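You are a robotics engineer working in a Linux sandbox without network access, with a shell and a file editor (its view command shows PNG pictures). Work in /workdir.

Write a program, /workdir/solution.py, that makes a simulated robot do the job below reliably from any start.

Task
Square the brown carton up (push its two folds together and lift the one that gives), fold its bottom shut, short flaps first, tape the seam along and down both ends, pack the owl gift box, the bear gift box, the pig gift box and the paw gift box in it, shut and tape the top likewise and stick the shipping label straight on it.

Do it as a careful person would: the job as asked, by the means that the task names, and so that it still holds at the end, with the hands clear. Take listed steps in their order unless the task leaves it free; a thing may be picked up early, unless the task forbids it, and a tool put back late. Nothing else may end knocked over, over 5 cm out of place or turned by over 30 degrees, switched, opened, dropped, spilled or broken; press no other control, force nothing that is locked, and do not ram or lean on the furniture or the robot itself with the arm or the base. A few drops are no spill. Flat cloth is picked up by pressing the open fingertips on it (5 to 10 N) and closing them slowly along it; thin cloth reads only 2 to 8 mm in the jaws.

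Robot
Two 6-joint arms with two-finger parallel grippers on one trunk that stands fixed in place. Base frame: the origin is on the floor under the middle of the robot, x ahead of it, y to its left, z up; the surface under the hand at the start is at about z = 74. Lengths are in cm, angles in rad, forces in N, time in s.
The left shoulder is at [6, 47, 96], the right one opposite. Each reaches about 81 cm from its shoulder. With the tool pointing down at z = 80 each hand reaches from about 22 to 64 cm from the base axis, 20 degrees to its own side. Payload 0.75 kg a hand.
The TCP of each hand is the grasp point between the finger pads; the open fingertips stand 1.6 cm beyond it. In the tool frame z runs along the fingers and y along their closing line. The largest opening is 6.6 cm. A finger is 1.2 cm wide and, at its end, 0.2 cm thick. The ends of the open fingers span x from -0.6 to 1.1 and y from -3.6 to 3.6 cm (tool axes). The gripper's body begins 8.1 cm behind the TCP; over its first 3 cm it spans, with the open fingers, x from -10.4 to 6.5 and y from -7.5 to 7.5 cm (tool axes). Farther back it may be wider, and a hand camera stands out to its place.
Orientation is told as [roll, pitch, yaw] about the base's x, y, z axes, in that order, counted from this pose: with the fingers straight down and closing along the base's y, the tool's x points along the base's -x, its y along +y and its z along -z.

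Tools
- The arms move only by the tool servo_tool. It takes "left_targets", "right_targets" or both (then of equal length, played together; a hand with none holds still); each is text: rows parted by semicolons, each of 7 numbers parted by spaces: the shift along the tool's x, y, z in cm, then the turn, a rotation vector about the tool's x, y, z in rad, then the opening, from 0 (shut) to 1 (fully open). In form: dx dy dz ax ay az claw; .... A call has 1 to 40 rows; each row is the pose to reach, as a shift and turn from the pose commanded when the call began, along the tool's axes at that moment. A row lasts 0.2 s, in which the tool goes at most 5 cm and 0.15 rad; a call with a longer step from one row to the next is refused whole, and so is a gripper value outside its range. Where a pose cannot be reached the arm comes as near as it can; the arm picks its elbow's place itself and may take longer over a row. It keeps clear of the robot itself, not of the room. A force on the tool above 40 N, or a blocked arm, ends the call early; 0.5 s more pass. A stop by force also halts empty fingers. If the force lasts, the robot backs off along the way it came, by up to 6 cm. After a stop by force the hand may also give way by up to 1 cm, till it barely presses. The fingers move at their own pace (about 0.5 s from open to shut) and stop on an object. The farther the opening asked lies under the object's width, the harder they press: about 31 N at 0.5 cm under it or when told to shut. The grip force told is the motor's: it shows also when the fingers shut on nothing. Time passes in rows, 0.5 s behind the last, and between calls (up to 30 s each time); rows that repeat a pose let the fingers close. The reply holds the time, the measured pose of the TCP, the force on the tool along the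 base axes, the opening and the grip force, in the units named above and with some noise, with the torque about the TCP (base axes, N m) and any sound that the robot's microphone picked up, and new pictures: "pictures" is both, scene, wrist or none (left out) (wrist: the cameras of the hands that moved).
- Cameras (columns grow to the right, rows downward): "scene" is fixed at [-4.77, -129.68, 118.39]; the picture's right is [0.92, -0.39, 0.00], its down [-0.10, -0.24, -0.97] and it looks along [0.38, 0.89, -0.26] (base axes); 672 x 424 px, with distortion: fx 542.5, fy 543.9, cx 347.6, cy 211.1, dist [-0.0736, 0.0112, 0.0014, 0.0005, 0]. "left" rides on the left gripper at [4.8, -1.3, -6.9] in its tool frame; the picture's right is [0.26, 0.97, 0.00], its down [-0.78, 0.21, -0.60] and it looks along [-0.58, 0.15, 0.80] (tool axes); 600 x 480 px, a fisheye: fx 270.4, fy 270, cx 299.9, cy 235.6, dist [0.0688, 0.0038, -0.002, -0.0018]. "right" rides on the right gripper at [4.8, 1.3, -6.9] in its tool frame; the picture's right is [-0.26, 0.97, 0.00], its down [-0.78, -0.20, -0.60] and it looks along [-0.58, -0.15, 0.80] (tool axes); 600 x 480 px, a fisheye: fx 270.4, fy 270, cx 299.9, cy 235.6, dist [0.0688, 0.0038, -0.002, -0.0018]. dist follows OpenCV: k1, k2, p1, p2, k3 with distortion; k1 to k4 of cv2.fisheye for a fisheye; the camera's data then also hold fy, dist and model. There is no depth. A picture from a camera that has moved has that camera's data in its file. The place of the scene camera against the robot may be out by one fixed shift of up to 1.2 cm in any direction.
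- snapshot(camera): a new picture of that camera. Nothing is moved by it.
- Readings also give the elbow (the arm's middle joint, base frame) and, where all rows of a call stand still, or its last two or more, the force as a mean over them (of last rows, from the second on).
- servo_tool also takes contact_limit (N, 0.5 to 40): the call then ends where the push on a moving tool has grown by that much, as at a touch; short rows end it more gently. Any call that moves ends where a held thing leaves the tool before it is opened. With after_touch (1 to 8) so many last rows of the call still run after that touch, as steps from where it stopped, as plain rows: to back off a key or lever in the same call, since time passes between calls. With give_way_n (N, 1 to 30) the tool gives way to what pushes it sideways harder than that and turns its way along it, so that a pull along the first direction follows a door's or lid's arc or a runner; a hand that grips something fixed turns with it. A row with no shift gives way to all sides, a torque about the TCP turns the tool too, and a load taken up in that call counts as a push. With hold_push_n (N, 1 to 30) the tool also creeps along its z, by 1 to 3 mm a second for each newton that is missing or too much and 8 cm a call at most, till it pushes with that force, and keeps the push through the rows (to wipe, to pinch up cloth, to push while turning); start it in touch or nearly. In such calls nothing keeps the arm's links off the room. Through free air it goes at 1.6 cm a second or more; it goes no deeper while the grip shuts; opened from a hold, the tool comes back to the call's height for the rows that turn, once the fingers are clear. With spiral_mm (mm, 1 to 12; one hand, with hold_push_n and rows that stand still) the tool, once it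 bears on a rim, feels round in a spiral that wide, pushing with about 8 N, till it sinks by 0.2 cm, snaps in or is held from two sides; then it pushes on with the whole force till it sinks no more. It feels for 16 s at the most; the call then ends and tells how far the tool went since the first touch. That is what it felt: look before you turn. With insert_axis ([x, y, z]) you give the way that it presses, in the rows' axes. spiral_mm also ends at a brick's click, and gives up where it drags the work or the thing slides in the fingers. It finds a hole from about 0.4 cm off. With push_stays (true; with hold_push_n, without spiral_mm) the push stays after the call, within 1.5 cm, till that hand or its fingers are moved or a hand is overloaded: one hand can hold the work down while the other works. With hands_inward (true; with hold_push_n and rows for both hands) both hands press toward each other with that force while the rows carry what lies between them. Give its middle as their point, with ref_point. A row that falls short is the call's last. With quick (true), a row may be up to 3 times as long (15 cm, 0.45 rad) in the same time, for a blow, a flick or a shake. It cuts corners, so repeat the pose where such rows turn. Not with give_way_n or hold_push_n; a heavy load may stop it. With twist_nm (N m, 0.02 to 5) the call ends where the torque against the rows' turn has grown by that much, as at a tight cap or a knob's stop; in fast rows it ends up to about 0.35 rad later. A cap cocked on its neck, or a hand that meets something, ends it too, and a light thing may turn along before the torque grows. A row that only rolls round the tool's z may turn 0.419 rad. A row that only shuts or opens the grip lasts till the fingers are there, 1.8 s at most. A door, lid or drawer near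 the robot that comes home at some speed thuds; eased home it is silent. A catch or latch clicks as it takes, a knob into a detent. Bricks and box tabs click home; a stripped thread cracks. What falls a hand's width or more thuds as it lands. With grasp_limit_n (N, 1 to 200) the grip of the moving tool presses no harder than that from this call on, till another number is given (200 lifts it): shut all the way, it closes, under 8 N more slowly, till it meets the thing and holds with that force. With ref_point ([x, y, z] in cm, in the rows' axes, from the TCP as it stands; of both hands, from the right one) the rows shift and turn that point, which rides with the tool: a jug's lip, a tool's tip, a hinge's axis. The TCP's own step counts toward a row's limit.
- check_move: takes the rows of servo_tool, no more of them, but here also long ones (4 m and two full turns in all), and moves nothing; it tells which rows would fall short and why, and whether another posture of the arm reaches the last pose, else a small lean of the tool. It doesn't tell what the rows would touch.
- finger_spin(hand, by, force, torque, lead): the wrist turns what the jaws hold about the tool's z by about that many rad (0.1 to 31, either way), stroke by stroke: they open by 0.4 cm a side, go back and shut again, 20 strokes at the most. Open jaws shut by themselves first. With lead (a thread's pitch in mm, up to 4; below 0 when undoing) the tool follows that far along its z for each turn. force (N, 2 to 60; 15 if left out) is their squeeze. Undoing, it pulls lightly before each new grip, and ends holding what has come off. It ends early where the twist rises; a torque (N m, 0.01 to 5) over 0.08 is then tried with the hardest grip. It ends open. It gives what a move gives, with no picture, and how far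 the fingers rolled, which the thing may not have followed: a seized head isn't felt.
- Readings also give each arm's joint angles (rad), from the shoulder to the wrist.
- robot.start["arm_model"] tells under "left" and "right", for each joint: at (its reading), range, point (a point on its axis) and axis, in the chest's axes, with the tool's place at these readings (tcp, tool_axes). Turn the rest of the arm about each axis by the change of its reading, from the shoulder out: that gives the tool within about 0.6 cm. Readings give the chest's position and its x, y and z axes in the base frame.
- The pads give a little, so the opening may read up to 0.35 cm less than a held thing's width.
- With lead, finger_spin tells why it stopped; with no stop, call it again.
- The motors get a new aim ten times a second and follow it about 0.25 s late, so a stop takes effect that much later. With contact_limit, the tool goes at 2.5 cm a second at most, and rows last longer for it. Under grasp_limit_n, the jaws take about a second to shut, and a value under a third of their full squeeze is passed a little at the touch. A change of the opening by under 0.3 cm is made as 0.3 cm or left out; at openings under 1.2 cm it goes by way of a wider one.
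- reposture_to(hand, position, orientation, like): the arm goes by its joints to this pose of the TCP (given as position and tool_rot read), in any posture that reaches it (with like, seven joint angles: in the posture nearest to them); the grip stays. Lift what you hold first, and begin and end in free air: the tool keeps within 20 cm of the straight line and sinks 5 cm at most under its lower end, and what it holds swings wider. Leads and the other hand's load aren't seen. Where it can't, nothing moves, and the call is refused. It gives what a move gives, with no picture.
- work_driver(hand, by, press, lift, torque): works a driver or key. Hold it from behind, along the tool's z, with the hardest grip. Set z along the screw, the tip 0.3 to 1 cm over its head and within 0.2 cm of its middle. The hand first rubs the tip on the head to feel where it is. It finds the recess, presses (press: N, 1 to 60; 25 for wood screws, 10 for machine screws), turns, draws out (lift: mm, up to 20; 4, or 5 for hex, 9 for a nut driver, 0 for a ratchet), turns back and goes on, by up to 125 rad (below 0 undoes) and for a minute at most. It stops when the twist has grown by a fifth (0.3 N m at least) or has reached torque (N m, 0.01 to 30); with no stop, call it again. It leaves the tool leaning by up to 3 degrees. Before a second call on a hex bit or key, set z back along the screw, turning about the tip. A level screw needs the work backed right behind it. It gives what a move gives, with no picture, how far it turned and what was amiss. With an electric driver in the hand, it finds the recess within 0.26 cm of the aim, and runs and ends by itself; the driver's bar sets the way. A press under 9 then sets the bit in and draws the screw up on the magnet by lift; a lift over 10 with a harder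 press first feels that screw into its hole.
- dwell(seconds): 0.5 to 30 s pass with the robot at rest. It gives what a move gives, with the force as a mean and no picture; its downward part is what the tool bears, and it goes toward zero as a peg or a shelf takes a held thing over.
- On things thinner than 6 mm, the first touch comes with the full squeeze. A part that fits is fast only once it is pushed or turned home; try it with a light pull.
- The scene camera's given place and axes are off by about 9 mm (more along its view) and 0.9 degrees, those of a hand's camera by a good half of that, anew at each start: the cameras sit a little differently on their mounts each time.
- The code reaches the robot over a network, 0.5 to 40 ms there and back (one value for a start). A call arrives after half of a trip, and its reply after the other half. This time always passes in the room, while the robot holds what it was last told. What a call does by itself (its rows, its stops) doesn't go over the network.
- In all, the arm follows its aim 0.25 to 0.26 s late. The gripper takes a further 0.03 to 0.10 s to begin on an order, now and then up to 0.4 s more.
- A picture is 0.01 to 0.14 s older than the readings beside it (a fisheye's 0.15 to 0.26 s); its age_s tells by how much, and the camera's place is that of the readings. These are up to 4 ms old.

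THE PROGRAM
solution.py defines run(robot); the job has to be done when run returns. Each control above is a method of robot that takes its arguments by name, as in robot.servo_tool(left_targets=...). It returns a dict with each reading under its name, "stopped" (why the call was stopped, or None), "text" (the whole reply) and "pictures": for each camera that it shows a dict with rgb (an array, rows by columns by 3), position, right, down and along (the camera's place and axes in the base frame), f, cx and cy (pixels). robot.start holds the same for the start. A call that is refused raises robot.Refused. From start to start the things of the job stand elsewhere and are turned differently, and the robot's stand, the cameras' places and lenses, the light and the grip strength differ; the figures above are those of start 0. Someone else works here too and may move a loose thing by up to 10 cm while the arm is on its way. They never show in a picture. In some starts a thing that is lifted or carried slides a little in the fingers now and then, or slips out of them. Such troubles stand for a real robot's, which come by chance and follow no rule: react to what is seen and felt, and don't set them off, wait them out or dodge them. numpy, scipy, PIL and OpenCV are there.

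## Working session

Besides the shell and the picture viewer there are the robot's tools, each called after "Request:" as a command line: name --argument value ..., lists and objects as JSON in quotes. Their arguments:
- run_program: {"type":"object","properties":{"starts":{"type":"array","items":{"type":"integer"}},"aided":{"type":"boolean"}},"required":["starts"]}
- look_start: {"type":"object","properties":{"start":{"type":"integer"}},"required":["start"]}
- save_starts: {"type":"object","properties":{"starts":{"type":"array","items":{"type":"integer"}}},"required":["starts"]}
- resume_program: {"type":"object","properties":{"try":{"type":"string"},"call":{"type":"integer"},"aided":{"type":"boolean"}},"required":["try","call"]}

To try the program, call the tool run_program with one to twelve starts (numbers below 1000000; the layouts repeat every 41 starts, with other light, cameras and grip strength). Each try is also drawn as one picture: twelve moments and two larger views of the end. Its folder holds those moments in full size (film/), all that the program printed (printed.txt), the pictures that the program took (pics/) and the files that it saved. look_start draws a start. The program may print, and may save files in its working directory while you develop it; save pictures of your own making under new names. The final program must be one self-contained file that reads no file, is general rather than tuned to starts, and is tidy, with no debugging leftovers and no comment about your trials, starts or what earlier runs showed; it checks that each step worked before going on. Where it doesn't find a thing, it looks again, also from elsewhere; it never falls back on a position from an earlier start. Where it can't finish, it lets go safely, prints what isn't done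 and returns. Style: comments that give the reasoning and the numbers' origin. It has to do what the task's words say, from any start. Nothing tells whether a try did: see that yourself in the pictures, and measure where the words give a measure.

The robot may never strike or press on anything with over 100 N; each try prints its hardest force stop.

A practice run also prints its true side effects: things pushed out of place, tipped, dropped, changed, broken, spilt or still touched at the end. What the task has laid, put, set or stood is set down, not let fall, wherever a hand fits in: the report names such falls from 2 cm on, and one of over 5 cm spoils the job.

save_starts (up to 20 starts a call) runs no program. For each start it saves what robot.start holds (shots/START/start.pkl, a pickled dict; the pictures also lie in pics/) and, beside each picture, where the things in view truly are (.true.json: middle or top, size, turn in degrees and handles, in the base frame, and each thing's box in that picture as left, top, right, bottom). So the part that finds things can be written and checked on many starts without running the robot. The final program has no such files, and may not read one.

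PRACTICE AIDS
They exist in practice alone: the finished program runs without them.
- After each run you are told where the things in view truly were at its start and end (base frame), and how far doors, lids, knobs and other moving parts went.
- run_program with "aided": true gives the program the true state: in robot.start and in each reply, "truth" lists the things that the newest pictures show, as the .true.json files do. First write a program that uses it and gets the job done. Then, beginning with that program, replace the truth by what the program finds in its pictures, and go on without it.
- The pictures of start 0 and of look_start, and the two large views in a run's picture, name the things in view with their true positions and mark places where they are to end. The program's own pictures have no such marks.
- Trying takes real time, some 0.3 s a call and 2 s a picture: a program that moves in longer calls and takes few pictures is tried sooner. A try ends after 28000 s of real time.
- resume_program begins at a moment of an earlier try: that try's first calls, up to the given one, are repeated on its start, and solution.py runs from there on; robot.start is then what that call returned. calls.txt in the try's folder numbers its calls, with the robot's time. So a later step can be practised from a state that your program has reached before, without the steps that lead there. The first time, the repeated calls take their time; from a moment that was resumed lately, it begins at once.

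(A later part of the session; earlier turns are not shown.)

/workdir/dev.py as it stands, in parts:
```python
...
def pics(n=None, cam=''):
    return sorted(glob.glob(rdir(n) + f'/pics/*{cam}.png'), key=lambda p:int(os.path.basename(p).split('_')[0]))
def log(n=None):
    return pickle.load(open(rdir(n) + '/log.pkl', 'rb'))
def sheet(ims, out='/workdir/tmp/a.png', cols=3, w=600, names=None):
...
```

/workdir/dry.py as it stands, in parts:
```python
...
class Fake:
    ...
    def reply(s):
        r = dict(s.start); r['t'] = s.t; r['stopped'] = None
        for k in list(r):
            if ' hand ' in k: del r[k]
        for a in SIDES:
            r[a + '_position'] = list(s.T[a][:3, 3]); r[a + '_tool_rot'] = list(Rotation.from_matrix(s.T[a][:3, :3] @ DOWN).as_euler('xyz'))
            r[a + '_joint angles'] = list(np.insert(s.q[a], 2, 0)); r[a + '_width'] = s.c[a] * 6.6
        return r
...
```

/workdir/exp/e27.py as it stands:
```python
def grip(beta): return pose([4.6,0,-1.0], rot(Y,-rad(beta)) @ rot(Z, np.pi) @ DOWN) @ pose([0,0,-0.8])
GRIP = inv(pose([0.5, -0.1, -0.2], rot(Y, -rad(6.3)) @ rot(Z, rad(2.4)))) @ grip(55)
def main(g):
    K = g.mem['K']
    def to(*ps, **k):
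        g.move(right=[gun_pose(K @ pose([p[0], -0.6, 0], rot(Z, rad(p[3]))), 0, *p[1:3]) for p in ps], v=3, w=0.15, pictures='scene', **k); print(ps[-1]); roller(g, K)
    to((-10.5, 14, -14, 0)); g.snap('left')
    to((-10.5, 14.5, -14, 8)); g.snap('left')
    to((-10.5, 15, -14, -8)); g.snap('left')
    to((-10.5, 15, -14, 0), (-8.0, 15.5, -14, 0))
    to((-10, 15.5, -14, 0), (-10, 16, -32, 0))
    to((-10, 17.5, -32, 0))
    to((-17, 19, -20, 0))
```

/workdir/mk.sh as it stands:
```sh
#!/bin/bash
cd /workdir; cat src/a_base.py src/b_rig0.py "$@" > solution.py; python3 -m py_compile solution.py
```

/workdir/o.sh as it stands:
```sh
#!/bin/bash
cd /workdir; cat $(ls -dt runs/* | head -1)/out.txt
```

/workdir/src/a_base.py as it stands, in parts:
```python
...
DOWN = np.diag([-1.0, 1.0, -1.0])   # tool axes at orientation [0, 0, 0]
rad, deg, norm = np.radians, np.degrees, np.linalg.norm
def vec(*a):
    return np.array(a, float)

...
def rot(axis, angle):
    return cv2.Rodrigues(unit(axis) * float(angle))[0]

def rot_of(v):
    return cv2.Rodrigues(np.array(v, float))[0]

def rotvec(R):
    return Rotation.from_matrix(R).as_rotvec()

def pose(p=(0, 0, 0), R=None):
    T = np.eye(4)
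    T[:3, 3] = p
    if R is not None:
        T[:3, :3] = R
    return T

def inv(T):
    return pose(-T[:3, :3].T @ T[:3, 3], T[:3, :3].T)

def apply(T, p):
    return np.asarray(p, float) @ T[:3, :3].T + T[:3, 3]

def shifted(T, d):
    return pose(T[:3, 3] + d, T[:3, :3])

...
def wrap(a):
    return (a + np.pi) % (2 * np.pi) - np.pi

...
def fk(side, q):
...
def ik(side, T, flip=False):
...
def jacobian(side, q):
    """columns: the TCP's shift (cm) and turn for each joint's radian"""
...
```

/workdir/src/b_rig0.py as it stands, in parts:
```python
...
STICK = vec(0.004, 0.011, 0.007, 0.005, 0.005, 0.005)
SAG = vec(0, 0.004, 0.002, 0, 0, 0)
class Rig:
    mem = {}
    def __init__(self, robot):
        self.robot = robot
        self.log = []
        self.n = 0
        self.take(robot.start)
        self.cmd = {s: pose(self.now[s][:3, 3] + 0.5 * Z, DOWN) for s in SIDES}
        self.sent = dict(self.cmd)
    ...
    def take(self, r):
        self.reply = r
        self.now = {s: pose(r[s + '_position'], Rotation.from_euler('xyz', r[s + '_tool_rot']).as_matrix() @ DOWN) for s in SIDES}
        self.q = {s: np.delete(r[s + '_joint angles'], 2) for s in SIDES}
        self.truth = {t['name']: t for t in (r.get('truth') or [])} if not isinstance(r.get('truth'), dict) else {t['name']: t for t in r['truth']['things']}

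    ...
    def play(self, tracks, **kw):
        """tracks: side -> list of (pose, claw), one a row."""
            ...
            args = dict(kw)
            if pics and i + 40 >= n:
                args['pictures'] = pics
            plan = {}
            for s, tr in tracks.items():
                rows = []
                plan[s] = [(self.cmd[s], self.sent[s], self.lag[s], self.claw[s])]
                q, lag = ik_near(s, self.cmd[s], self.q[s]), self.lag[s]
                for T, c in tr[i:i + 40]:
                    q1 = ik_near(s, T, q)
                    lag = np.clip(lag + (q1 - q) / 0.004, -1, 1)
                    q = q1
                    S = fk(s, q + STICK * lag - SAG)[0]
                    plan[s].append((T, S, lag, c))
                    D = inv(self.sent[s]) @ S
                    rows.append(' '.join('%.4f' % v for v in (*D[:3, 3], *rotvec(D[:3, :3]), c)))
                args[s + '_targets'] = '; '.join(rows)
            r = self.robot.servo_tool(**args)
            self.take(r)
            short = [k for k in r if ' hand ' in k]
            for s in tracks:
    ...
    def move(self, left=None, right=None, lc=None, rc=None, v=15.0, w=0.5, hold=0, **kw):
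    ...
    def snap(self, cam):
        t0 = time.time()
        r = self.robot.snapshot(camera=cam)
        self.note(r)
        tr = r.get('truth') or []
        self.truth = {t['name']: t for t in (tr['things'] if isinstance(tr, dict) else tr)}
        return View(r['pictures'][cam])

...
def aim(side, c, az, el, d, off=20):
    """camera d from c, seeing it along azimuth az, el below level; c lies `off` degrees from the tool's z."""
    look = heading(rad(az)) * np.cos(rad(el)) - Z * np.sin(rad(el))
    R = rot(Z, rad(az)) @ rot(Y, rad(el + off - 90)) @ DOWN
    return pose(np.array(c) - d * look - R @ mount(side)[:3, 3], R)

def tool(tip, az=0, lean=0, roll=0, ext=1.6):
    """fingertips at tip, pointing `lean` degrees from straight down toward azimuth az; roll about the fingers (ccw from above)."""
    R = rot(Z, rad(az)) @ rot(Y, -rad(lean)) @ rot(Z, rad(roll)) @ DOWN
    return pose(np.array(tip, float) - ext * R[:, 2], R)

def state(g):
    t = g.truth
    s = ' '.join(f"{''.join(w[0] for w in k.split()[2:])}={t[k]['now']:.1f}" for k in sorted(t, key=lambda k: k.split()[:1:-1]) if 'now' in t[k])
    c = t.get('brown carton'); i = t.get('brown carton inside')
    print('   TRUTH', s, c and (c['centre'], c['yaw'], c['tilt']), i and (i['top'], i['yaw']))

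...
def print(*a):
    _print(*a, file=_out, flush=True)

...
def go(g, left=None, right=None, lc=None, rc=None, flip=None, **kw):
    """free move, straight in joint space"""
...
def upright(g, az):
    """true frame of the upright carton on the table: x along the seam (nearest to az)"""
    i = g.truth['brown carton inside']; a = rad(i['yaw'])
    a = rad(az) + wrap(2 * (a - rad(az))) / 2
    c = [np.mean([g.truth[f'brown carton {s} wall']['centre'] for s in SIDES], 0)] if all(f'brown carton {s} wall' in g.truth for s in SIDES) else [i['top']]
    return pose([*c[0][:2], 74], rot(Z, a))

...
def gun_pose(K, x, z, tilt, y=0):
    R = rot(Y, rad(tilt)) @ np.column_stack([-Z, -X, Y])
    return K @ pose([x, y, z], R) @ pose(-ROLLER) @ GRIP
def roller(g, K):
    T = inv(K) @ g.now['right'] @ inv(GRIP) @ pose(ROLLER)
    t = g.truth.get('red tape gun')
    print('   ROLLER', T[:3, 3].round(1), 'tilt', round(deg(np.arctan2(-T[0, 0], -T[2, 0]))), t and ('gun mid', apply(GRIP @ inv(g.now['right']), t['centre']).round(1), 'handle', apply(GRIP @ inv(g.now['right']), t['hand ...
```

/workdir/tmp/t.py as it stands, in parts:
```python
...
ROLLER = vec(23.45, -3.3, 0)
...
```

View /workdir/tmp/a.png

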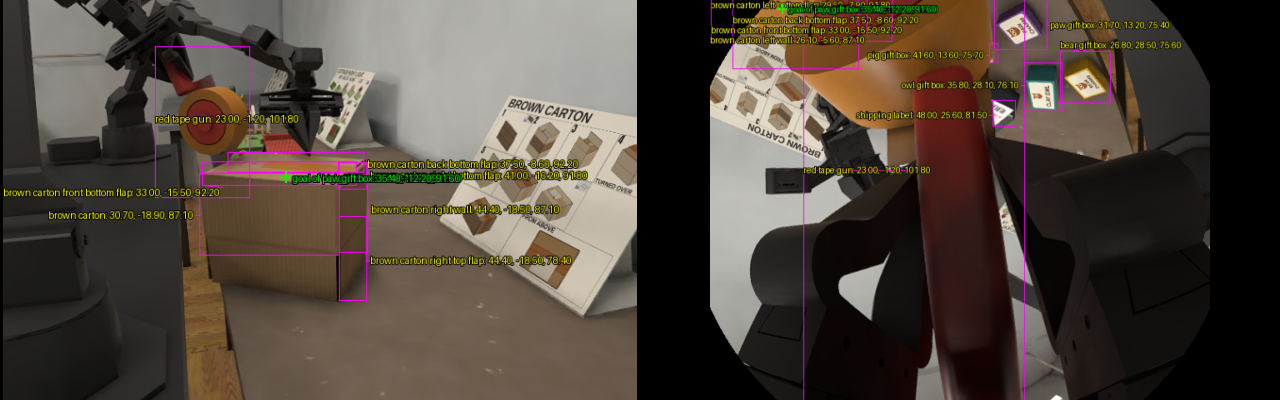

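```bash
cd /workdir; python3 - <<'E'
s=open('src/b_rig0.py').read()
s=s.replace("for T, c in tr[i:i + 40]:","for T, c, *W in tr[i:i + 40]:")
s=s.replace("S = fk(s, q + STICK * lag - SAG)[0]","S = fk(s, q + STICK * lag - SAG + (jacobian(s, q).T @ W[0] / KP if W else 0))[0]")
s=s.replace("class Rig:","KP = vec(6000, 24000, 22000, 7800, 3700, 1040)\nclass Rig:")
s+='''
def grip(beta): return pose([4.6,0,-1.0], rot(Y,-rad(beta)) @ rot(Z, np.pi) @ DOWN) @ pose([0,0,-0.8])
def stroke(g, K, *keys, y=0.0, **kw):
    """keys: x, z, tilt, fx, fz"""
    a = np.array(g.mem['key'], float); rows = []
    for b in keys:
        b = np.array(b, float); d = np.abs(b - a)
        n = int(np.ceil(max(np.hypot(*d[:2]) / 0.8, d[2] / 3.5, np.hypot(*d[3:]) / 1.5, 1)))
        for i in range(n):
            p = a + (b - a) * (i + 1) / n
            T = gun_pose(K, *p[:3], y); G = T @ inv(GRIP)
            F = K[:3, :3] @ vec(p[3], 0, p[4])
            rows.append((T, 0, np.r_[F + 4 * Z, np.cross(apply(G, ROLLER) - T[:3, 3], F) + np.cross(apply(G, [11, 1.5, 0]) - T[:3, 3], 4 * Z)]))
        a = b
    g.mem['key'] = a
    g.play({'right': rows}, pictures='scene', **kw); print(a); roller(g, K)
'''
open('src/b_rig0.py','w').write(s)
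E
sed -i 's/range(17,28)/range(28,34)/' tmp/t.py
cat > exp/e28.py <<'E'
GRIP = inv(pose([0.5, -0.1, -0.2], rot(Y, -rad(6.3)) @ rot(Z, rad(2.4)))) @ grip(55)
def main(g):
    K = g.mem['K']; g.mem['key'] = (-17, 21, -10, 0, 0)
    to = lambda *k: stroke(g, K, *k)
    to((-15, 14, -40, 0, 0))
    to((-12.6, 14, -40, 0, 0), (-12.6, 14, -40, 4, 0))
    to((-12.6, 14, -40, 7, 0))
    to((-12.6, 15, -40, 7, 2), (-12.6, 18.3, -40, 7, 2))
    to((-12.2, 19.2, -35, 6.5, -3.5), (-11.3, 19.55, -25, 2, -7), (-2, 19.55, 10, 2, -8)); g.snap('left')
    L = lambda z: K @ tool([1, -5.8, z], 125, 45)
    g.move(left=[shifted(g.cmd['left'], 4 * Z), K @ tool([5, -6, 22], 140, 40), L(21)], lc=0, v=8)
    g.move(left=L(17), v=5, pictures='scene'); state(g)
    to((11.3, 19.55, 45, 2, -8)); state(g)
    to((12.2, 19.2, 60, -3.5, -6.5), (12.6, 18.3, 68, -7, -2))
    to((12.6, 14, 68, -7, -2)); state(g)
    for t in (60, 52, 44, 36, 28):
        to((12.6, 14, t, -7, -2))
        if 'snap' in g.reply.get('heard', ''): break
    to((12.6, 14, t, 0, 0), (16, 14, t, 0, 0), (16, 26, 10, 0, 0)); state(g)
    g.move(left=shifted(g.cmd['left'], [0, 5, 8]))
    g.move(right=[gun_pose(K, 5, 26, 0, 10), gun_pose(K, -22, 22, 0, 15)])
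    go(g, left=aim('left', apply(K, [11, 0, 16]), -55, 35, 20, 15), lc=1, pictures='both')
E
./mk.sh exp/e28.py; python3 dry.py 32 1
```

```text
dry end 20 calls 268 s
```

Request:
resume_program --try "032_start16" --call 73 --aided true

```text
start 16: the program ran to its end; ended at 269 s after 20 calls; force stops 0; side effects: pk gun is still touched; picture: runs/034_start16/film.png
truly, at the start (base frame, cm): brown carton middle [40.6, -7.4, 74.2], turned -103.0 degrees; owl gift box middle [35.8, 28.1, 76.1], turned -113.0 degrees; brown carton inside top [36.3, -6.4, 82.3], turned -103.0 degrees; bear gift box middle [26.8, 28.5, 75.6], turned -78.0 degrees; pig gift box middle [41.0, 12.7, 75.7], turned -110.0 degrees; paw gift box middle [31.7, 13.2, 75.4], turned -90.0 degrees; shipping label middle [48.9, 24.8, 81.5], turned -59.0 degrees; label feeder middle [51.1, 26.2, 77.7], turned -59.0 degrees; brown carton left bottom flap middle [32.8, -2.5, 74.8], turned to 0.0 degrees (shut 90.0, open 0.0); brown carton front bottom flap middle [31.7, -5.4, 74.2], turned to 0.0 degrees (shut 90.0, open 0.0); brown carton back bottom flap middle [28.1, -20.9, 75.1], turned to 0.0 degrees (shut 90.0, open 0.0); brown carton left wall middle [41.3, -4.5, 74.8], turned to 2.0 degrees (shut 90.0, open 0.0); brown carton right bottom flap middle [27.8, -23.9, 74.5], turned to -0.0 degrees (shut 90.0, open 0.0); brown carton back wall middle [37.0, -23.0, 75.1], turned to 178.0 degrees (shut 90.0, open 0.0); brown carton right wall middle [36.3, -26.0, 74.5], turned to 2.0 degrees (shut 90.0, open 0.0); brown carton left top flap middle [49.8, -6.5, 74.8], turned to 0.0 degrees (shut 90.0, open 0.0)
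truly, at the end (base frame, cm): brown carton middle [33.1, -16.5, 87.1], turned -41.0 degrees; owl gift box middle [35.8, 28.1, 76.1], turned -113.0 degrees; brown carton inside top [38.4, -10.3, 91.6], turned -41.0 degrees; bear gift box middle [26.8, 28.5, 75.6], turned -78.0 degrees; pig gift box middle [41.6, 13.6, 75.7], turned -102.0 degrees; paw gift box middle [31.7, 13.2, 75.4], turned -90.0 degrees; shipping label middle [48.0, 25.6, 81.5], turned -65.0 degrees; red tape gun middle [46.9, -41.3, 109.6], turned -133.0 degrees; brown carton left bottom flap middle [32.9, -5.4, 91.9], turned to 89.3 degrees (shut 90.0, open 0.0); brown carton left wall middle [29.7, -2.9, 87.1], turned to 91.7 degrees (shut 90.0, open 0.0); brown carton back bottom flap middle [41.2, -6.3, 94.6], turned to 53.3 degrees (shut 90.0, open 0.0); brown carton front bottom flap middle [35.2, -14.1, 94.7], turned to 53.1 degrees (shut 90.0, open 0.0); brown carton left top flap middle [29.7, -2.9, 78.4], turned to -0.1 degrees (shut 90.0, open 0.0); brown carton back wall middle [43.3, -3.8, 87.1], turned to 88.3 degrees (shut 90.0, open 0.0); brown carton right bottom flap middle [43.5, -14.9, 91.9], turned to 88.7 degrees (shut 90.0, open 0.0); brown carton back top flap middle [43.3, -3.8, 78.0], turned to 0.5 degrees (shut 90.0, open 0.0)
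truly, parts that move: brown carton left bottom flap turns from 90 (shut) to 0 (open) degrees: 0 at the start, 0 to 90 on the way, 89.3 at the end; brown carton front bottom flap turns from 90 (shut) to 0 (open) degrees: 0 at the start, 0 to 90.3 on the way, 53.1 at the end; brown carton back bottom flap turns from 90 (shut) to 0 (open) degrees: 0 at the start, 0 to 90.3 on the way, 53.3 at the end; brown carton left wall turns from 90 (shut) to 0 (open) degrees: 2 at the start, 2 to 92.1 on the way, 91.7 at the end; brown carton right bottom flap turns from 90 (shut) to 0 (open) degrees: -0 at the start, -0 to 90 on the way, 88.7 at the end; brown carton back wall turns from 90 (shut) to 0 (open) degrees: 178 at the start, 87.8 to 178 on the way, 88.3 at the end; brown carton right wall turns from 90 (shut) to 0 (open) degrees: 2 at the start, 2 to 92.1 on the way, 91.7 at the end; brown carton left top flap turns from 90 (shut) to 0 (open) degrees: 0 at the start, -0.1 to 0 on the way, -0.1 at the end
```

```bash
cd /workdir; ./o.sh | sed "s/'gun mid', array//; s/'handle', array//; s/bbf=90.3 fbf=90.3 lbf=90.. rbf=90..//"; python3 -c "
from dev import *
s=pics(None,'scene')
ims=[np.array(Image.open(f).convert('RGB'))[0:330,110:500] for f in [s[-1]]]+[pics(None,'left')[-1]]
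sheet(ims,cols=2,w=700)"
```

```text
restored /workdir/runs/032_start16/cmds.pkl 1
#1 t=228 r p=60.5 -29.2 101.3 e=-0.0 -0.4 0.0 er=1 F=-6 -1 -5 w=2.17
[-15.  14. -40.   0.   0.]
   ROLLER [-15.1   0.3  14.2] tilt -41 (([9.7, 1.7, 0.1]), ([ 0.2,  0.1, -0. ])) []
#2 t=230 r p=58.5 -27.9 100.7 e=-0.1 -0.6 -0.6 er=1 F=10 -2 -5 w=2.2
   NOTE heard rip
[-12.6  14.  -40.    4.    0. ]
   ROLLER [-12.6   0.6  13.7] tilt -41 (([9.6, 1.8, 0.1]), ([ 0.3, -0.1,  0. ])) []
#3 t=231 r p=57.8 -27.4 100.9 e=-0.8 0.0 -0.4 er=3 F=8 -3 -5 w=2.34
[-12.6  14.  -40.    7.    0. ]
   ROLLER [-11.6   1.   14.1] tilt -42 (([9.5, 2.3, 0.1]), ([ 0.3, -0.4, -0. ])) []
#4 t=233 r p=57.7 -27.1 105.2 e=-0.9 0.3 -0.3 er=3 F=7 -4 -6 w=2.38
[-12.6  18.3 -40.    7.    2. ]
   ROLLER [-11.3   1.1  18.6] tilt -42 (([9.4, 2.5, 0.1]), ([ 0.4, -0.4, -0. ])) []
#5 t=237 r p=36.5 -11.3 113.0 e=-1.2 0.3 -0.9 er=3 F=2 2 1 w=2.22
   NOTE heard snap
[-2.   19.55 10.    2.   -8.  ]
   ROLLER [ 0.   1.1 18.7] tilt 7 (([9.3, 1.9, 2.1]), ([ 0.4,  0.6, -0.9])) []
#7 t=240 l p=38.9 -4.3 96.6 e=0.3 0.4 0.5 er=1 F=-3 4 2 w=0.0
#8 t=242 l p=38.9 -5.0 94.8 e=0.4 -0.2 2.7 er=2 F=-3 6 17 w=0.0
   TRUTH bbf=90.3 fbf=53.9 lbf=90.0 rbf=90.0 ftf=0.7 ltf=-0.1 rtf=0.0 bw=92.4 lw=87.6 rw=87.6 ([32.4, -17.2, 87.1], -43.0, 90) ([38.0, -11.3, 91.6], -43.0)
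#9 t=245 r p=16.1 3.5 109.0 e=-1.6 0.1 -1.0 er=4 F=-0 -3 -5 w=2.18
[11.3  19.55 45.    2.   -8.  ]
   ROLLER [13.9  0.7 17.7] tilt 41 (([8.8, 2.2, 2.1]), ([-0. ,  0.6, -1.1])) []
   TRUTH bbf=90.3 fbf=53.3 lbf=90.0 rbf=90.0 ftf=0.9 ltf=-0.1 rtf=0.0 bw=92.4 lw=87.6 rw=87.6 ([32.4, -17.3, 87.1], -43.0, 90) ([38.0, -11.3, 91.6], -43.0)
#10 t=248 r p=15.1 6.1 103.0 e=2.8 -1.5 0.2 er=5 F=1 -3 -4 w=2.18
[12.6 18.3 68.  -7.  -2. ]
   ROLLER [ 9.4  1.  18.9] tilt 69 (([8.8, 2.2, 2.2]), ([-0.1,  0.6, -1. ])) []
#11 t=250 r p=13.9 6.5 99.4 e=1.6 -1.1 0.9 er=6 F=-3 5 3 w=2.18
[12.6 14.  68.  -7.  -2. ]
   ROLLER [ 9.8  0.8 16.6] tilt 73 (([8.5, 2.5, 2.3]), ([-0.1,  0.4, -1.1])) []
   TRUTH bbf=90.3 fbf=53.3 lbf=90.0 rbf=90.0 ftf=1.1 ltf=-0.1 rtf=0.0 bw=92.4 lw=87.6 rw=87.6 ([32.4, -17.4, 87.1], -43.0, 90) ([38.0, -11.4, 91.6], -43.0)
#12 t=251 r p=15.2 5.5 101.5 e=1.6 -1.1 0.6 er=6 F=-4 9 3 w=2.18
[12.6 14.  60.  -7.  -2. ]
   ROLLER [ 9.6  0.7 16.2] tilt 66 (([8.5, 2.5, 2.3]), ([-0.1,  0.3, -1.2])) []
#13 t=252 r p=16.3 4.3 103.9 e=1.2 -1.0 1.0 er=6 F=-5 10 5 w=2.18
[12.6 14.  52.  -7.  -2. ]
   ROLLER [ 9.7  0.6 16.4] tilt 57 (([8.4, 2.6, 2.3]), ([-0.1,  0.3, -1.3])) []
#14 t=253 r p=18.4 2.8 106.0 e=1.5 -1.2 1.3 er=6 F=-4 9 6 w=2.18
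[12.6 14.  44.  -7.  -2. ]
   ROLLER [ 9.1  0.4 16.5] tilt 50 (([8.3, 2.5, 2.3]), ([-0.1,  0.3, -1.4])) []
#15 t=254 r p=21.8 0.6 105.8 e=2.9 -2.0 -0.3 er=6 F=-1 4 -4 w=2.17
[12.6 14.  36.  -7.  -2. ]
   ROLLER [ 7.6  1.2 14.6] tilt 41 (([8.3, 2.3, 2.6]), ([-0.1,  0.5, -1.6])) []
#16 t=255 r p=23.5 -1.1 107.0 e=2.6 -2.1 -0.3 er=6 F=-1 4 -2 w=2.17
[12.6 14.  28.  -7.  -2. ]
   ROLLER [ 7.7  1.3 14.4] tilt 33 (([8.3, 2.3, 2.6]), ([ 0. ,  0.5, -1.6])) []
#17 t=261 r p=23.1 -1.0 120.7 e=-0.1 -0.3 0.4 er=0 F=0 1 -6 w=2.18
[16. 26. 10.  0.  0.]
   ROLLER [16.   0.2 26.4] tilt 10 (([8.9, 2.2, 2.3]), ([ 0.2,  0.5, -1.1])) []
   TRUTH bbf=90.3 fbf=53.3 lbf=90.0 rbf=90.0 ftf=4.0 ltf=-0.1 rtf=0.0 bw=88.0 lw=92.0 rw=92.0 ([33.1, -18.7, 87.1], -43.0, 90) ([38.7, -12.7, 91.6], -43.0)
#18 t=262 l p=38.9 0.5 100.0 e=0.4 0.2 -0.1 er=1 F=3 -2 0 w=0.0
#19 t=266 r p=47.3 -38.3 115.6 e=-0.0 -0.6 -0.4 er=2 F=-2 1 -6 w=2.16
#20 t=269 l p=23.5 3.1 99.8 e=0.2 0.1 0.5 er=1 F=1 -2 0 w=6.59
```

View /workdir/tmp/a.png

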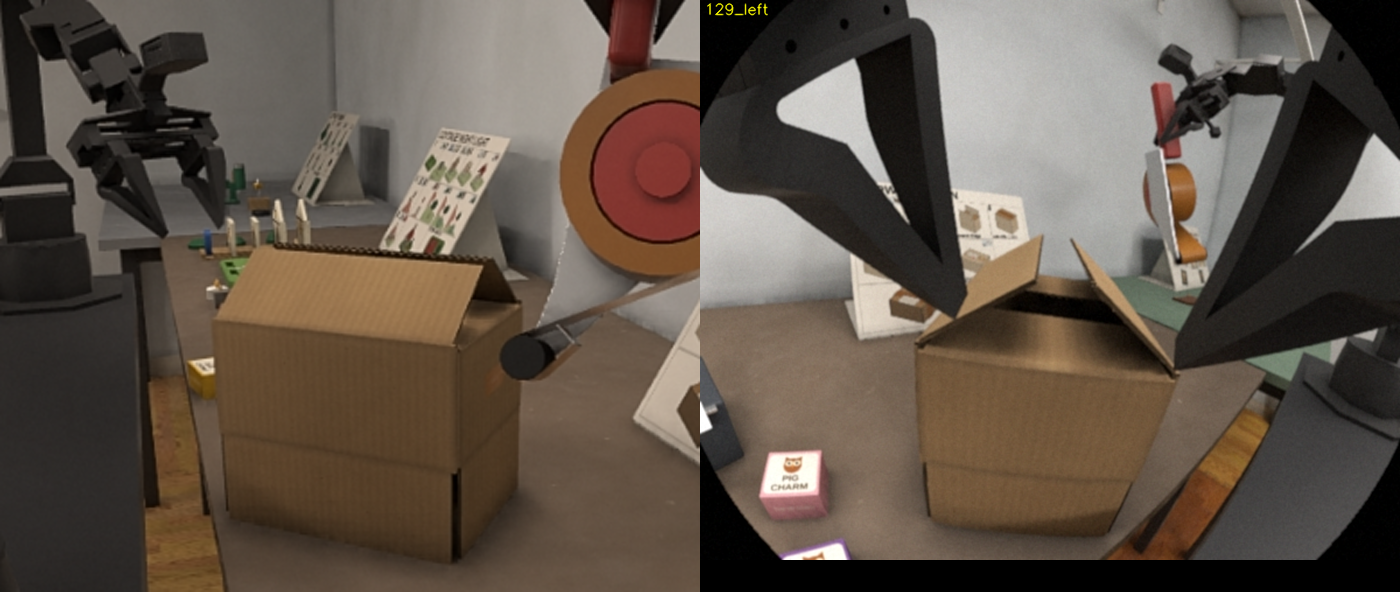

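```bash
cd /workdir; ls runs/034*/film; python3 -c "
from dev import *
s=pics(None,'scene'); print([os.path.basename(f) for f in s]); l=pics(None,'left')
ims=[np.array(Image.open(f).convert('RGB'))[110:270,340:500] for f in s[1:5]]+[np.array(Image.open(s[5]).convert('RGB'))[40:240,240:440]]+[np.array(Image.open(f).convert('RGB'))[::-1,::-1][0:330,150:480] for f in [l[-2],pics(32,'left')[-1],pics(32,'left')[-2]]]
sheet(ims,cols=4,w=390)"
```

```text
00_216s.png
01_228s.png
02_230s.png
03_233s.png
04_241s.png
05_245s.png
06_250s.png
07_251s.png
08_253s.png
09_255s.png
10_261s.png
11_269s.png
['109_scene.png', '110_scene.png', '111_scene.png', '112_scene.png', '113_scene.png', '114_scene.png', '117_scene.png', '118_scene.png', '119_scene.png', '120_scene.png', '121_scene.png', '122_scene.png', '123_scene.png', '124_scene.png', '125_scene.png', '126_scene.png', '129_scene.png']
```

View /workdir/tmp/a.png

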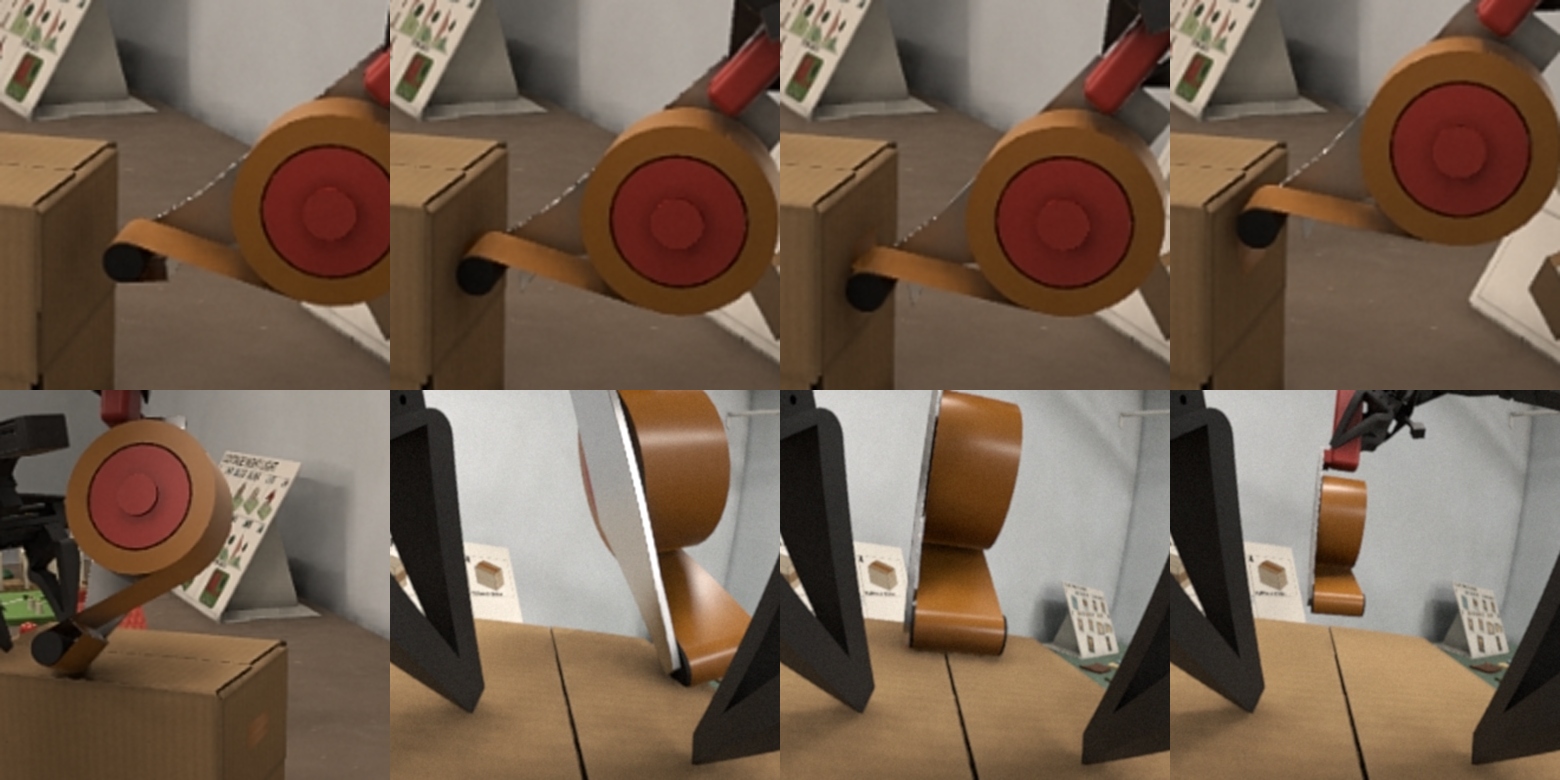

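```bash
cd /workdir; cat >> src/b_rig0.py <<'E'

def true_gun(t, G0):
    def res(p):
        G = G0 @ pose(p[:3], rot_of(p[3:]))
        u = G[:3, 0]
        return np.r_[(G[:3, 3] - t['handles'][0]) / .03, (apply(G, [9.33, 1.73, 0]) - t['centre']) / .03, (deg(np.arccos(np.clip(G[2, 2], -1, 1))) - t['tilt']) / .3, deg(wrap(np.arctan2(u[1], u[0]) - rad(t['yaw']))) / .3 * min(1, 8 * np.hypot(*u[:2]))]
    f = least_squares(res, np.zeros(6))
    return G0 @ pose(f.x[:3], rot_of(f.x[3:])), f.cost
def roller(g, K):
    G0 = g.now['right'] @ inv(GRIP); t = g.truth.get('red tape gun')
    def say(G):
        T = inv(K) @ G @ pose(ROLLER)
        return '%.1f %.1f %.1f tilt %.0f yaw %.1f lean %.1f' % (*T[:3, 3], deg(np.arctan2(-T[0, 0], -T[2, 0])), -deg(T[0, 2]), deg(T[2, 2]))
    print('   ROLLER read', say(G0), *(('| true', say(true_gun(t, G0)[0]), 'c%.0f' % true_gun(t, G0)[1]) if t else ()), 'Mw %.0f' % (100 * G0[:3, 2] @ g.reply['right_wrist_torque']))
E
cat > tmp/t2.py <<'E'
import sys; sys.path.insert(0,'/workdir')
from dev import *
os.chdir('/workdir/tmp'); P=print
exec(open('/workdir/src/b_rig0.py').read()); print=P
G1=GRIP
class g: pass
for n in (29,30,32,33,34):
    GRIP = inv(pose([0.5, -0.1, -0.2], rot(Y, -rad(6.3)) @ rot(Z, rad(2.4)))) @ grip(55) if n>30 else inv(pose([1.8, -0.75, 1.4], rot(Y, rad(38.5)) @ rot(Z, rad(1))) @ pose([0.3, 0.5, 0.1], rot(Y, -rad(5)))) @ G1
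    for e in log(n)[:5 if n==34 else 99]:
        if 'left_position' not in e['reply']: continue
        Rig.take(g,e['reply'])
        if 'red tape gun' not in g.truth: continue
        print(n,e['n'],'%5s'%e['reply'].get('heard','')[:5],end=''); roller(g,e['mem']['K'])
E
python3 tmp/t2.py
```

```text
29 1         ROLLER read -17.2 2.7 18.9 tilt -7 yaw 0.8 lean 5.9 | true -17.6 2.0 18.7 tilt -5 yaw 1.7 lean 3.9 c0 Mw -3
29 2         ROLLER read -15.2 2.7 12.9 tilt -6 yaw 0.8 lean 5.8 | true -15.6 1.8 12.8 tilt -5 yaw 1.8 lean 3.4 c3 Mw -2
29 3         ROLLER read -12.3 3.1 13.0 tilt -4 yaw 0.6 lean 5.9 | true -12.7 2.4 13.0 tilt -3 yaw 2.9 lean 3.7 c4 Mw 32
29 4         ROLLER read -12.1 3.0 16.9 tilt -5 yaw 0.9 lean 6.0 | true -12.7 2.3 16.8 tilt -3 yaw 2.7 lean 4.0 c0 Mw 23
29 5         ROLLER read -11.9 2.8 19.5 tilt -6 yaw 0.6 lean 5.7 | true -12.4 2.4 19.4 tilt -5 yaw 4.2 lean 3.6 c1 Mw -9
29 6         ROLLER read -11.0 3.0 19.2 tilt 3 yaw 0.3 lean 5.2 | true -11.9 2.3 19.1 tilt 5 yaw 3.2 lean 3.1 c1 Mw 54
29 7         ROLLER read -0.5 2.5 19.9 tilt -1 yaw -0.4 lean 4.8 | true -0.9 2.8 19.7 tilt -0 yaw 3.1 lean 5.0 c2 Mw -18
30 1         ROLLER read -9.1 0.7 22.5 tilt -1 yaw -0.2 lean 0.8 | true -9.5 0.5 22.2 tilt -0 yaw 0.6 lean 0.2 c1 Mw -1
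30 3   rip   ROLLER read -8.7 -0.3 19.9 tilt -2 yaw -0.8 lean -0.1 | true -9.0 -0.0 19.6 tilt -1 yaw 2.3 lean -0.0 c1 Mw -19
30 5   rip   ROLLER read -5.9 -0.0 19.9 tilt -1 yaw -0.3 lean 0.2 | true -6.3 -0.1 19.6 tilt 0 yaw -1.1 lean 0.0 c1 Mw -18
30 7         ROLLER read -5.4 -0.6 19.8 tilt 9 yaw -0.3 lean -1.6 | true -6.0 -0.0 19.6 tilt 10 yaw 0.4 lean -0.1 c0 Mw -28
30 9         ROLLER read -4.8 -0.5 19.5 tilt 17 yaw 0.8 lean -1.2 | true -5.9 -0.0 19.6 tilt 19 yaw 1.5 lean 0.1 c1 Mw 17
30 11         ROLLER read -4.7 -0.4 19.5 tilt 17 yaw 1.4 lean -0.9 | true -5.8 0.1 19.6 tilt 20 yaw 3.2 lean 0.8 c1 Mw 30
30 13   rip   ROLLER read -3.8 0.1 19.5 tilt 17 yaw 1.3 lean 0.0 | true -4.9 0.4 19.6 tilt 19 yaw 1.7 lean 0.9 c0 Mw 4
32 1         ROLLER read -17.1 0.0 19.9 tilt -11 yaw 0.6 lean 1.3 | true -16.7 0.5 19.8 tilt -12 yaw 2.1 lean 1.9 c0 Mw -1
32 3         ROLLER read -12.6 0.4 13.0 tilt -13 yaw -0.2 lean 0.6 | true -12.7 0.9 12.6 tilt -12 yaw 2.2 lean 1.0 c0 Mw 62
32 4 rip,    ROLLER read -2.1 -0.2 19.8 tilt -1 yaw -0.2 lean 0.3 | true -2.4 0.4 19.6 tilt 0 yaw 4.2 lean 1.0 c2 Mw -22
32 6         ROLLER read -1.9 -0.2 19.8 tilt -1 yaw -0.3 lean 0.3 | true -2.2 0.3 19.6 tilt -0 yaw 2.3 lean 1.0 c1 Mw -16
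32 8         ROLLER read -1.9 -0.2 19.8 tilt -1 yaw -0.3 lean 0.3 | true -2.2 0.3 19.6 tilt -0 yaw 0.9 lean 1.1 c2 Mw -19
32 9 rip,    ROLLER read 12.5 0.1 19.2 tilt 39 yaw -0.4 lean 0.3 | true 12.0 -0.1 19.8 tilt 40 yaw 0.2 lean 0.0 c2 Mw -37
32 10  snap   ROLLER read 12.4 0.1 12.8 tilt 53 yaw 0.5 lean -0.5 | true 12.6 -0.5 13.1 tilt 52 yaw 2.1 lean -1.0 c2 Mw -71
32 11         ROLLER read 12.7 0.2 12.4 tilt 39 yaw -0.6 lean 0.1 | true 12.7 -0.2 12.7 tilt 38 yaw 1.1 lean 0.0 c4 Mw -45
32 12         ROLLER read 13.7 0.2 13.2 tilt 23 yaw 0.3 lean -0.2 | true 13.7 -0.3 13.4 tilt 22 yaw 1.7 lean -1.0 c0 Mw -50
32 13         ROLLER read 15.2 0.2 12.6 tilt 25 yaw -0.5 lean 0.4 | true 15.1 -0.2 12.9 tilt 24 yaw 1.6 lean 0.2 c2 Mw -27
33 1         ROLLER read -12.5 0.5 13.0 tilt -13 yaw -0.3 lean 0.7 | true -12.5 1.1 12.8 tilt -13 yaw 3.0 lean 0.9 c0 Mw 59
33 3         ROLLER read -12.5 0.5 13.7 tilt -12 yaw 8.4 lean 0.6 | true -12.9 1.0 13.4 tilt -11 yaw 10.7 lean 1.0 c0 Mw 75
33 5         ROLLER read -12.4 0.7 13.9 tilt -12 yaw -6.9 lean 0.9 | true -12.9 1.2 13.4 tilt -10 yaw -4.5 lean 1.2 c0 Mw 51
33 7   rip   ROLLER read -11.0 0.6 14.3 tilt -12 yaw 0.6 lean 0.3 | true -12.6 0.9 13.4 tilt -6 yaw 1.7 lean 0.8 c1 Mw 75
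33 8         ROLLER read -11.5 0.4 15.1 tilt -31 yaw 0.4 lean -0.1 | true -12.6 0.8 13.8 tilt -26 yaw 2.3 lean -0.2 c2 Mw 66
33 9         ROLLER read -11.4 0.4 16.7 tilt -31 yaw -0.1 lean 0.3 | true -12.6 0.8 15.3 tilt -26 yaw 1.8 lean 0.1 c1 Mw 40
33 10         ROLLER read -17.1 0.2 18.4 tilt -21 yaw -0.0 lean 0.9 | true -17.4 0.8 17.8 tilt -19 yaw 3.3 lean 0.9 c0 Mw 3
34 1         ROLLER read -15.1 0.3 14.2 tilt -41 yaw 0.1 lean -0.1 | true -14.8 0.9 14.2 tilt -42 yaw 1.9 lean -0.1 c3 Mw 24
34 2   rip   ROLLER read -12.6 0.6 13.7 tilt -41 yaw 0.4 lean -0.0 | true -12.7 1.1 13.2 tilt -40 yaw 2.0 lean -0.1 c0 Mw 84
34 3         ROLLER read -11.6 1.0 14.1 tilt -42 yaw 1.9 lean 0.4 | true -12.7 1.7 12.4 tilt -36 yaw 5.0 lean -0.0 c1 Mw 119
34 4         ROLLER read -11.3 1.1 18.6 tilt -42 yaw 2.1 lean 0.7 | true -12.8 2.1 16.5 tilt -35 yaw 7.0 lean -0.2 c3 Mw 114
34 5  snap   ROLLER read 0.0 1.1 18.7 tilt 7 yaw -0.1 lean 1.6 | true 0.6 8.5 20.1 tilt 5 yaw 4.6 lean 21.5 c0 Mw -32
```

```bash
cd /workdir; cat > exp/e29.py <<'E'
def main(g):
    global GRIP
    g.snap('scene'); K = g.mem['K'] = upright(g, 145)
    G0 = pose([41.5, -46.7, 76.9], rot(Z, rad(6)))
    tests = ((5.4, 0.5), (3.0, 1.1), (4.6, 1.1))
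    for u, w in tests:
        gr = lambda beta: pose([u + .25, 0, w - 1.1], rot(Y, -rad(beta)) @ rot(Z, np.pi) @ DOWN) @ pose([-.25, 0, -1.1])
        GRIP = gr(0); G = G0 @ GRIP
        q = ik('right', G); q[5] = np.clip(q[5], -3.0, 3.0); G = fk('right', q)[0]
        go(g, right=shifted(G, 6 * Z), rc=0.8)
        g.move(right=G, v=8); g.move(rc=0, hold=4)
        g.move(right=shifted(G, 22 * Z), v=8, hold=8, pictures='scene')
        T = true_gun(g.truth['red tape gun'], g.now['right'] @ inv(gr(45)))[0]
        D = inv(g.now['right'] @ inv(GRIP)) @ T
        beta = deg(rotvec(D[:3, :3])[1]); ix = np.ix_([0, 2], [0, 2])
        print('GRIP', u, w, 'turn', deg(rotvec(D[:3, :3])).round(1), 'pivot', np.linalg.solve(np.eye(2) - D[ix], D[[0, 2], 3]).round(2))
        if (u, w) == tests[-1]: break
        nose = pose([24.3, 0, -2.9])
        g.move(right=[G @ inv(GRIP) @ nose @ pose(R=rot(Y, rad(b))) @ inv(nose) @ gr(b) for b in np.linspace(beta, 0, 6)], v=7)
        g.move(rc=0.8, hold=3); g.move(right=shifted(G, 9 * Z), pictures='wrist'); t = g.truth['red tape gun']; print(t)
        G0 = pose(t['handles'][0], rot(Z, rad(t['yaw'])))
    GRIP = inv(T) @ g.now['right']
    L = lambda z, x=6: K @ tool([x, 0, z], 160, 35)
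    go(g, left=L(28), lc=1)
    g.move(left=L(17.0), v=5)
    go(g, right=gun_pose(K, -18, 16, -50), pictures='both'); roller(g, K); g.snap('left')
    g.mem['GRIP'] = GRIP
E
./mk.sh exp/e29.py
```

```text
(no output)
```

Request:
resume_program --try "027_start16" --call 63 --aided true

```text
start 16: the program ran to its end; ended at 257 s after 23 calls; force stops 0; side effects: pk carton back bottom is still touched; pk carton front bottom is still touched; pk gun is still touched; picture: runs/035_start16/film.png
truly, at the start (base frame, cm): brown carton middle [40.6, -7.4, 74.2], turned -103.0 degrees; owl gift box middle [35.8, 28.1, 76.1], turned -113.0 degrees; brown carton inside top [36.3, -6.4, 82.3], turned -103.0 degrees; bear gift box middle [26.8, 28.5, 75.6], turned -78.0 degrees; pig gift box middle [41.0, 12.7, 75.7], turned -110.0 degrees; paw gift box middle [31.7, 13.2, 75.4], turned -90.0 degrees; shipping label middle [48.9, 24.8, 81.5], turned -59.0 degrees; label feeder middle [51.1, 26.2, 77.7], turned -59.0 degrees; brown carton left bottom flap middle [32.8, -2.5, 74.8], turned to 0.0 degrees (shut 90.0, open 0.0); brown carton front bottom flap middle [31.7, -5.4, 74.2], turned to 0.0 degrees (shut 90.0, open 0.0); brown carton back bottom flap middle [28.1, -20.9, 75.1], turned to 0.0 degrees (shut 90.0, open 0.0); brown carton left wall middle [41.3, -4.5, 74.8], turned to 2.0 degrees (shut 90.0, open 0.0); brown carton right bottom flap middle [27.8, -23.9, 74.5], turned to -0.0 degrees (shut 90.0, open 0.0); brown carton back wall middle [37.0, -23.0, 75.1], turned to 178.0 degrees (shut 90.0, open 0.0); brown carton right wall middle [36.3, -26.0, 74.5], turned to 2.0 degrees (shut 90.0, open 0.0); brown carton left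 top flap middle [49.8, -6.5, 74.8], turned to 0.0 degrees (shut 90.0, open 0.0)
truly, at the end (base frame, cm): brown carton middle [31.0, -17.8, 87.1], turned -37.0 degrees; owl gift box middle [35.8, 28.1, 76.1], turned -113.0 degrees; brown carton inside top [36.0, -11.3, 91.6], turned -37.0 degrees; pig gift box middle [41.6, 13.6, 75.7], turned -102.0 degrees; shipping label middle [48.0, 25.6, 81.5], turned -65.0 degrees; brown carton left bottom flap middle [30.2, -6.8, 91.8], turned to 90.1 degrees (shut 90.0, open 0.0); brown carton back bottom flap middle [38.2, -7.8, 92.2], turned to 90.3 degrees (shut 90.0, open 0.0); brown carton front bottom flap middle [33.5, -14.5, 92.2], turned to 90.3 degrees (shut 90.0, open 0.0); brown carton left wall middle [26.9, -4.4, 87.1], turned to 91.0 degrees (shut 90.0, open 0.0); red tape gun middle [61.9, -29.3, 94.0], turned 121.0 degrees; brown carton back wall middle [40.6, -4.5, 87.1], turned to 89.0 degrees (shut 90.0, open 0.0); brown carton right bottom flap middle [41.5, -15.5, 91.8], turned to 90.1 degrees (shut 90.0, open 0.0); brown carton left top flap middle [26.9, -4.4, 78.4], turned to -0.1 degrees (shut 90.0, open 0.0); brown carton right wall middle [44.8, -17.9, 87.1], turned to 91.0 degrees (shut 90.0, open 0.0); brown carton front top flap middle [31.1, -17.7, 78.0], turned to 2.4 degrees (shut 90.0, open 0.0); brown carton back top flap middle [40.7, -4.5, 78.0], turned to -1.3 degrees (shut 90.0, open 0.0)
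truly, parts that move: brown carton left bottom flap turns from 90 (shut) to 0 (open) degrees: 0 at the start, 0 to 90.1 on the way, 90.1 at the end; brown carton front bottom flap turns from 90 (shut) to 0 (open) degrees: 0 at the start, 0 to 90.3 on the way, 90.3 at the end; brown carton back bottom flap turns from 90 (shut) to 0 (open) degrees: 0 at the start, 0 to 90.3 on the way, 90.3 at the end; brown carton left wall turns from 90 (shut) to 0 (open) degrees: 2 at the start, 2 to 91.5 on the way, 91 at the end; brown carton right bottom flap turns from 90 (shut) to 0 (open) degrees: -0 at the start, -0 to 90.1 on the way, 90.1 at the end; brown carton back wall turns from 90 (shut) to 0 (open) degrees: 178 at the start, 88.5 to 178 on the way, 89 at the end; brown carton right wall turns from 90 (shut) to 0 (open) degrees: 2 at the start, 2 to 91.5 on the way, 91 at the end; brown carton left top flap turns from 90 (shut) to 0 (open) degrees: 0 at the start, -0.1 to 0 on the way, -0.1 at the end
```

```bash
cd /workdir; ./o.sh
```

```text
restored /workdir/runs/027_start16/cmds.pkl 15
#2 t=204 r p=46.7 -46.1 83.2 e=-0.2 -0.0 -0.2 er=1 F=3 -1 -1 w=5.29
#3 t=205 r p=46.7 -46.2 77.3 e=-0.2 -0.0 -0.1 er=1 F=0 0 0 w=5.29
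#4 t=207 r p=46.7 -46.2 77.2 e=-0.2 -0.1 -0.2 er=2 F=1 -1 3 w=2.2
#5 t=212 r p=46.8 -46.4 98.5 e=-0.1 -0.2 -0.9 er=2 F=1 1 -6 w=2.17
GRIP 5.4 0.5 turn [-5.4 32.5  3.4] pivot [ 5.94 -1.09]
#6 t=216 r p=46.8 -46.2 77.3 e=-0.1 -0.1 -0.1 er=1 F=1 0 2 w=2.18
#7 t=218 r p=46.6 -46.2 77.2 e=-0.3 -0.1 -0.2 er=1 F=-1 -0 0 w=5.28
#8 t=219 r p=46.9 -46.2 86.1 e=-0.0 -0.1 -0.3 er=1 F=-0 0 -2 w=5.28
{'name': 'red tape gun', 'centre': [50.4, -43.5, 76.9], 'size': [30.7, 12.5, 5.8], 'yaw': 13.0, 'tilt': 0, 'foot_top_z': [74.0, 79.8], 'handles': [[41.7, -47.3, 76.9]]}
#9 t=220 r p=44.5 -46.7 83.7 e=-0.1 -0.1 -0.3 er=1 F=3 -0 -1 w=5.28
#10 t=221 r p=44.5 -46.6 77.8 e=-0.1 -0.0 -0.2 er=1 F=1 1 0 w=5.28
#11 t=223 r p=44.5 -46.7 77.8 e=-0.1 -0.0 -0.2 er=1 F=0 -0 4 w=2.24
#12 t=228 r p=44.5 -46.8 99.4 e=-0.2 -0.2 -0.6 er=2 F=2 0 -6 w=2.17
GRIP 3.0 1.1 turn [-4.7 52.7  3.3] pivot [ 3.37 -0.26]
#13 t=233 r p=44.6 -46.6 77.9 e=-0.0 0.0 -0.1 er=2 F=1 -1 3 w=2.18
#14 t=235 r p=44.5 -46.5 77.8 e=-0.1 0.1 -0.2 er=1 F=-1 -0 2 w=5.28
#15 t=236 r p=44.5 -46.6 86.8 e=-0.2 0.0 -0.2 er=1 F=0 0 -2 w=5.28
{'name': 'red tape gun', 'centre': [50.4, -43.1, 76.9], 'size': [30.7, 12.5, 5.8], 'yaw': 15.0, 'tilt': 0, 'foot_top_z': [74.0, 79.8], 'handles': [[41.8, -47.3, 76.9]]}
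#16 t=237 r p=46.3 -45.9 84.0 e=0.0 0.2 -0.0 er=1 F=-2 0 0 w=5.28
#17 t=238 r p=46.1 -45.9 78.0 e=-0.1 0.2 0.0 er=1 F=0 -0 0 w=5.28
#18 t=240 r p=46.1 -45.9 78.0 e=-0.1 0.2 -0.0 er=1 F=-0 0 10 w=2.22
#19 t=245 r p=46.0 -46.0 99.3 e=-0.3 0.1 -0.7 er=2 F=2 -0 -6 w=2.17
GRIP 4.6 1.1 turn [ 0.2 38.   1.3] pivot [ 4.59 -0.06]
#20 t=247 l p=30.6 -6.8 103.1 e=0.1 -0.1 -0.2 er=1 F=1 -3 0 w=6.57
#21 t=250 l p=30.3 -7.3 94.7 e=-0.2 -0.6 2.4 er=2 F=-4 3 16 w=6.51
#22 t=257 r p=63.3 -33.3 99.1 e=-0.1 -0.4 -0.9 er=1 F=-5 1 -4 w=2.17
   ROLLER read -18.0 0.6 15.4 tilt -51 yaw 0.4 lean 0.5 | true -18.2 -5.2 15.3 tilt -51 yaw -12.1 lean -11.8 c1 Mw 28
```

```bash
cd /workdir; cat > exp/e30.py <<'E'
def main(g):
    global GRIP
    K = g.mem['K']; g.mem['key'] = (-18, 16, -50, 0, 0); GRIP = g.mem['GRIP']
    def cal():
        global GRIP
        g.mem['GRIP'] = GRIP = inv(true_gun(g.truth['red tape gun'], g.now['right'] @ inv(GRIP))[0]) @ g.cmd['right']
    g.snap('scene'); cal(); g.move(right=gun_pose(K, -18, 16, -50))
    to = lambda *k: stroke(g, K, *k)
    to((-16, 14, -50, 0, 0)); cal()
    to((-12.6, 14, -50, 0, 0))
    for f in (2, 3, 4, 5):
        to((-12.6, 14, -50, f, 0))
        if 'heard' in g.reply: break
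    to((-12.6, 14.5, -50, 5, 1), (-12.6, 18.3, -50, 5, 1))
    to((-12.2, 19.2, -42, 4, -3), (-11.3, 19.55, -25, 1, -6), (-9, 19.55, -10, 1, -7))
    to((-3, 19.55, 5, 1, -7))
    L = lambda z: K @ tool([1, -5.8, z], 125, 45)
    g.move(left=[shifted(g.cmd['left'], 4 * Z), K @ tool([5, -6, 22], 140, 40), L(21)], lc=0, v=8)
    g.move(left=L(17), v=5, pictures='scene'); state(g); K = upright(g, 145)
    to((5, 19.55, 25, 1, -7))
    to((11.3, 19.55, 45, 1, -7))
    to((12.2, 19.2, 60, -3, -4), (12.6, 18.3, 68, -5, -1))
    to((12.6, 14, 68, -5, -1)); state(g)
    for t in (60, 52, 44, 36, 28):
        to((12.6, 14, t, -5, -1))
        if 'snap' in g.reply.get('heard', ''): break
    to((12.6, 14, t, 0, 0), (16, 14, t, 0, 0), (16, 26, 10, 0, 0)); state(g)
    g.move(left=shifted(g.cmd['left'], [0, 5, 8]))
    g.move(right=[gun_pose(K, 5, 26, 0, 10), gun_pose(K, -22, 22, 0, 22)])
    go(g, left=aim('left', apply(K, [11, 0, 16]), -55, 35, 20, 15), lc=1, pictures='both')
E
./mk.sh exp/e30.py; python3 dry.py 35 23
```

```text
dry end 0 calls 257 sTraceback (most recent call last):
  File "/workdir/dry.py", line 68, in <module>
    try: run(f)
         ~~~^^^
  File "<string>", line 320, in run
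  File "<string>", line 444, in main
KeyError: 'GRIP'
```

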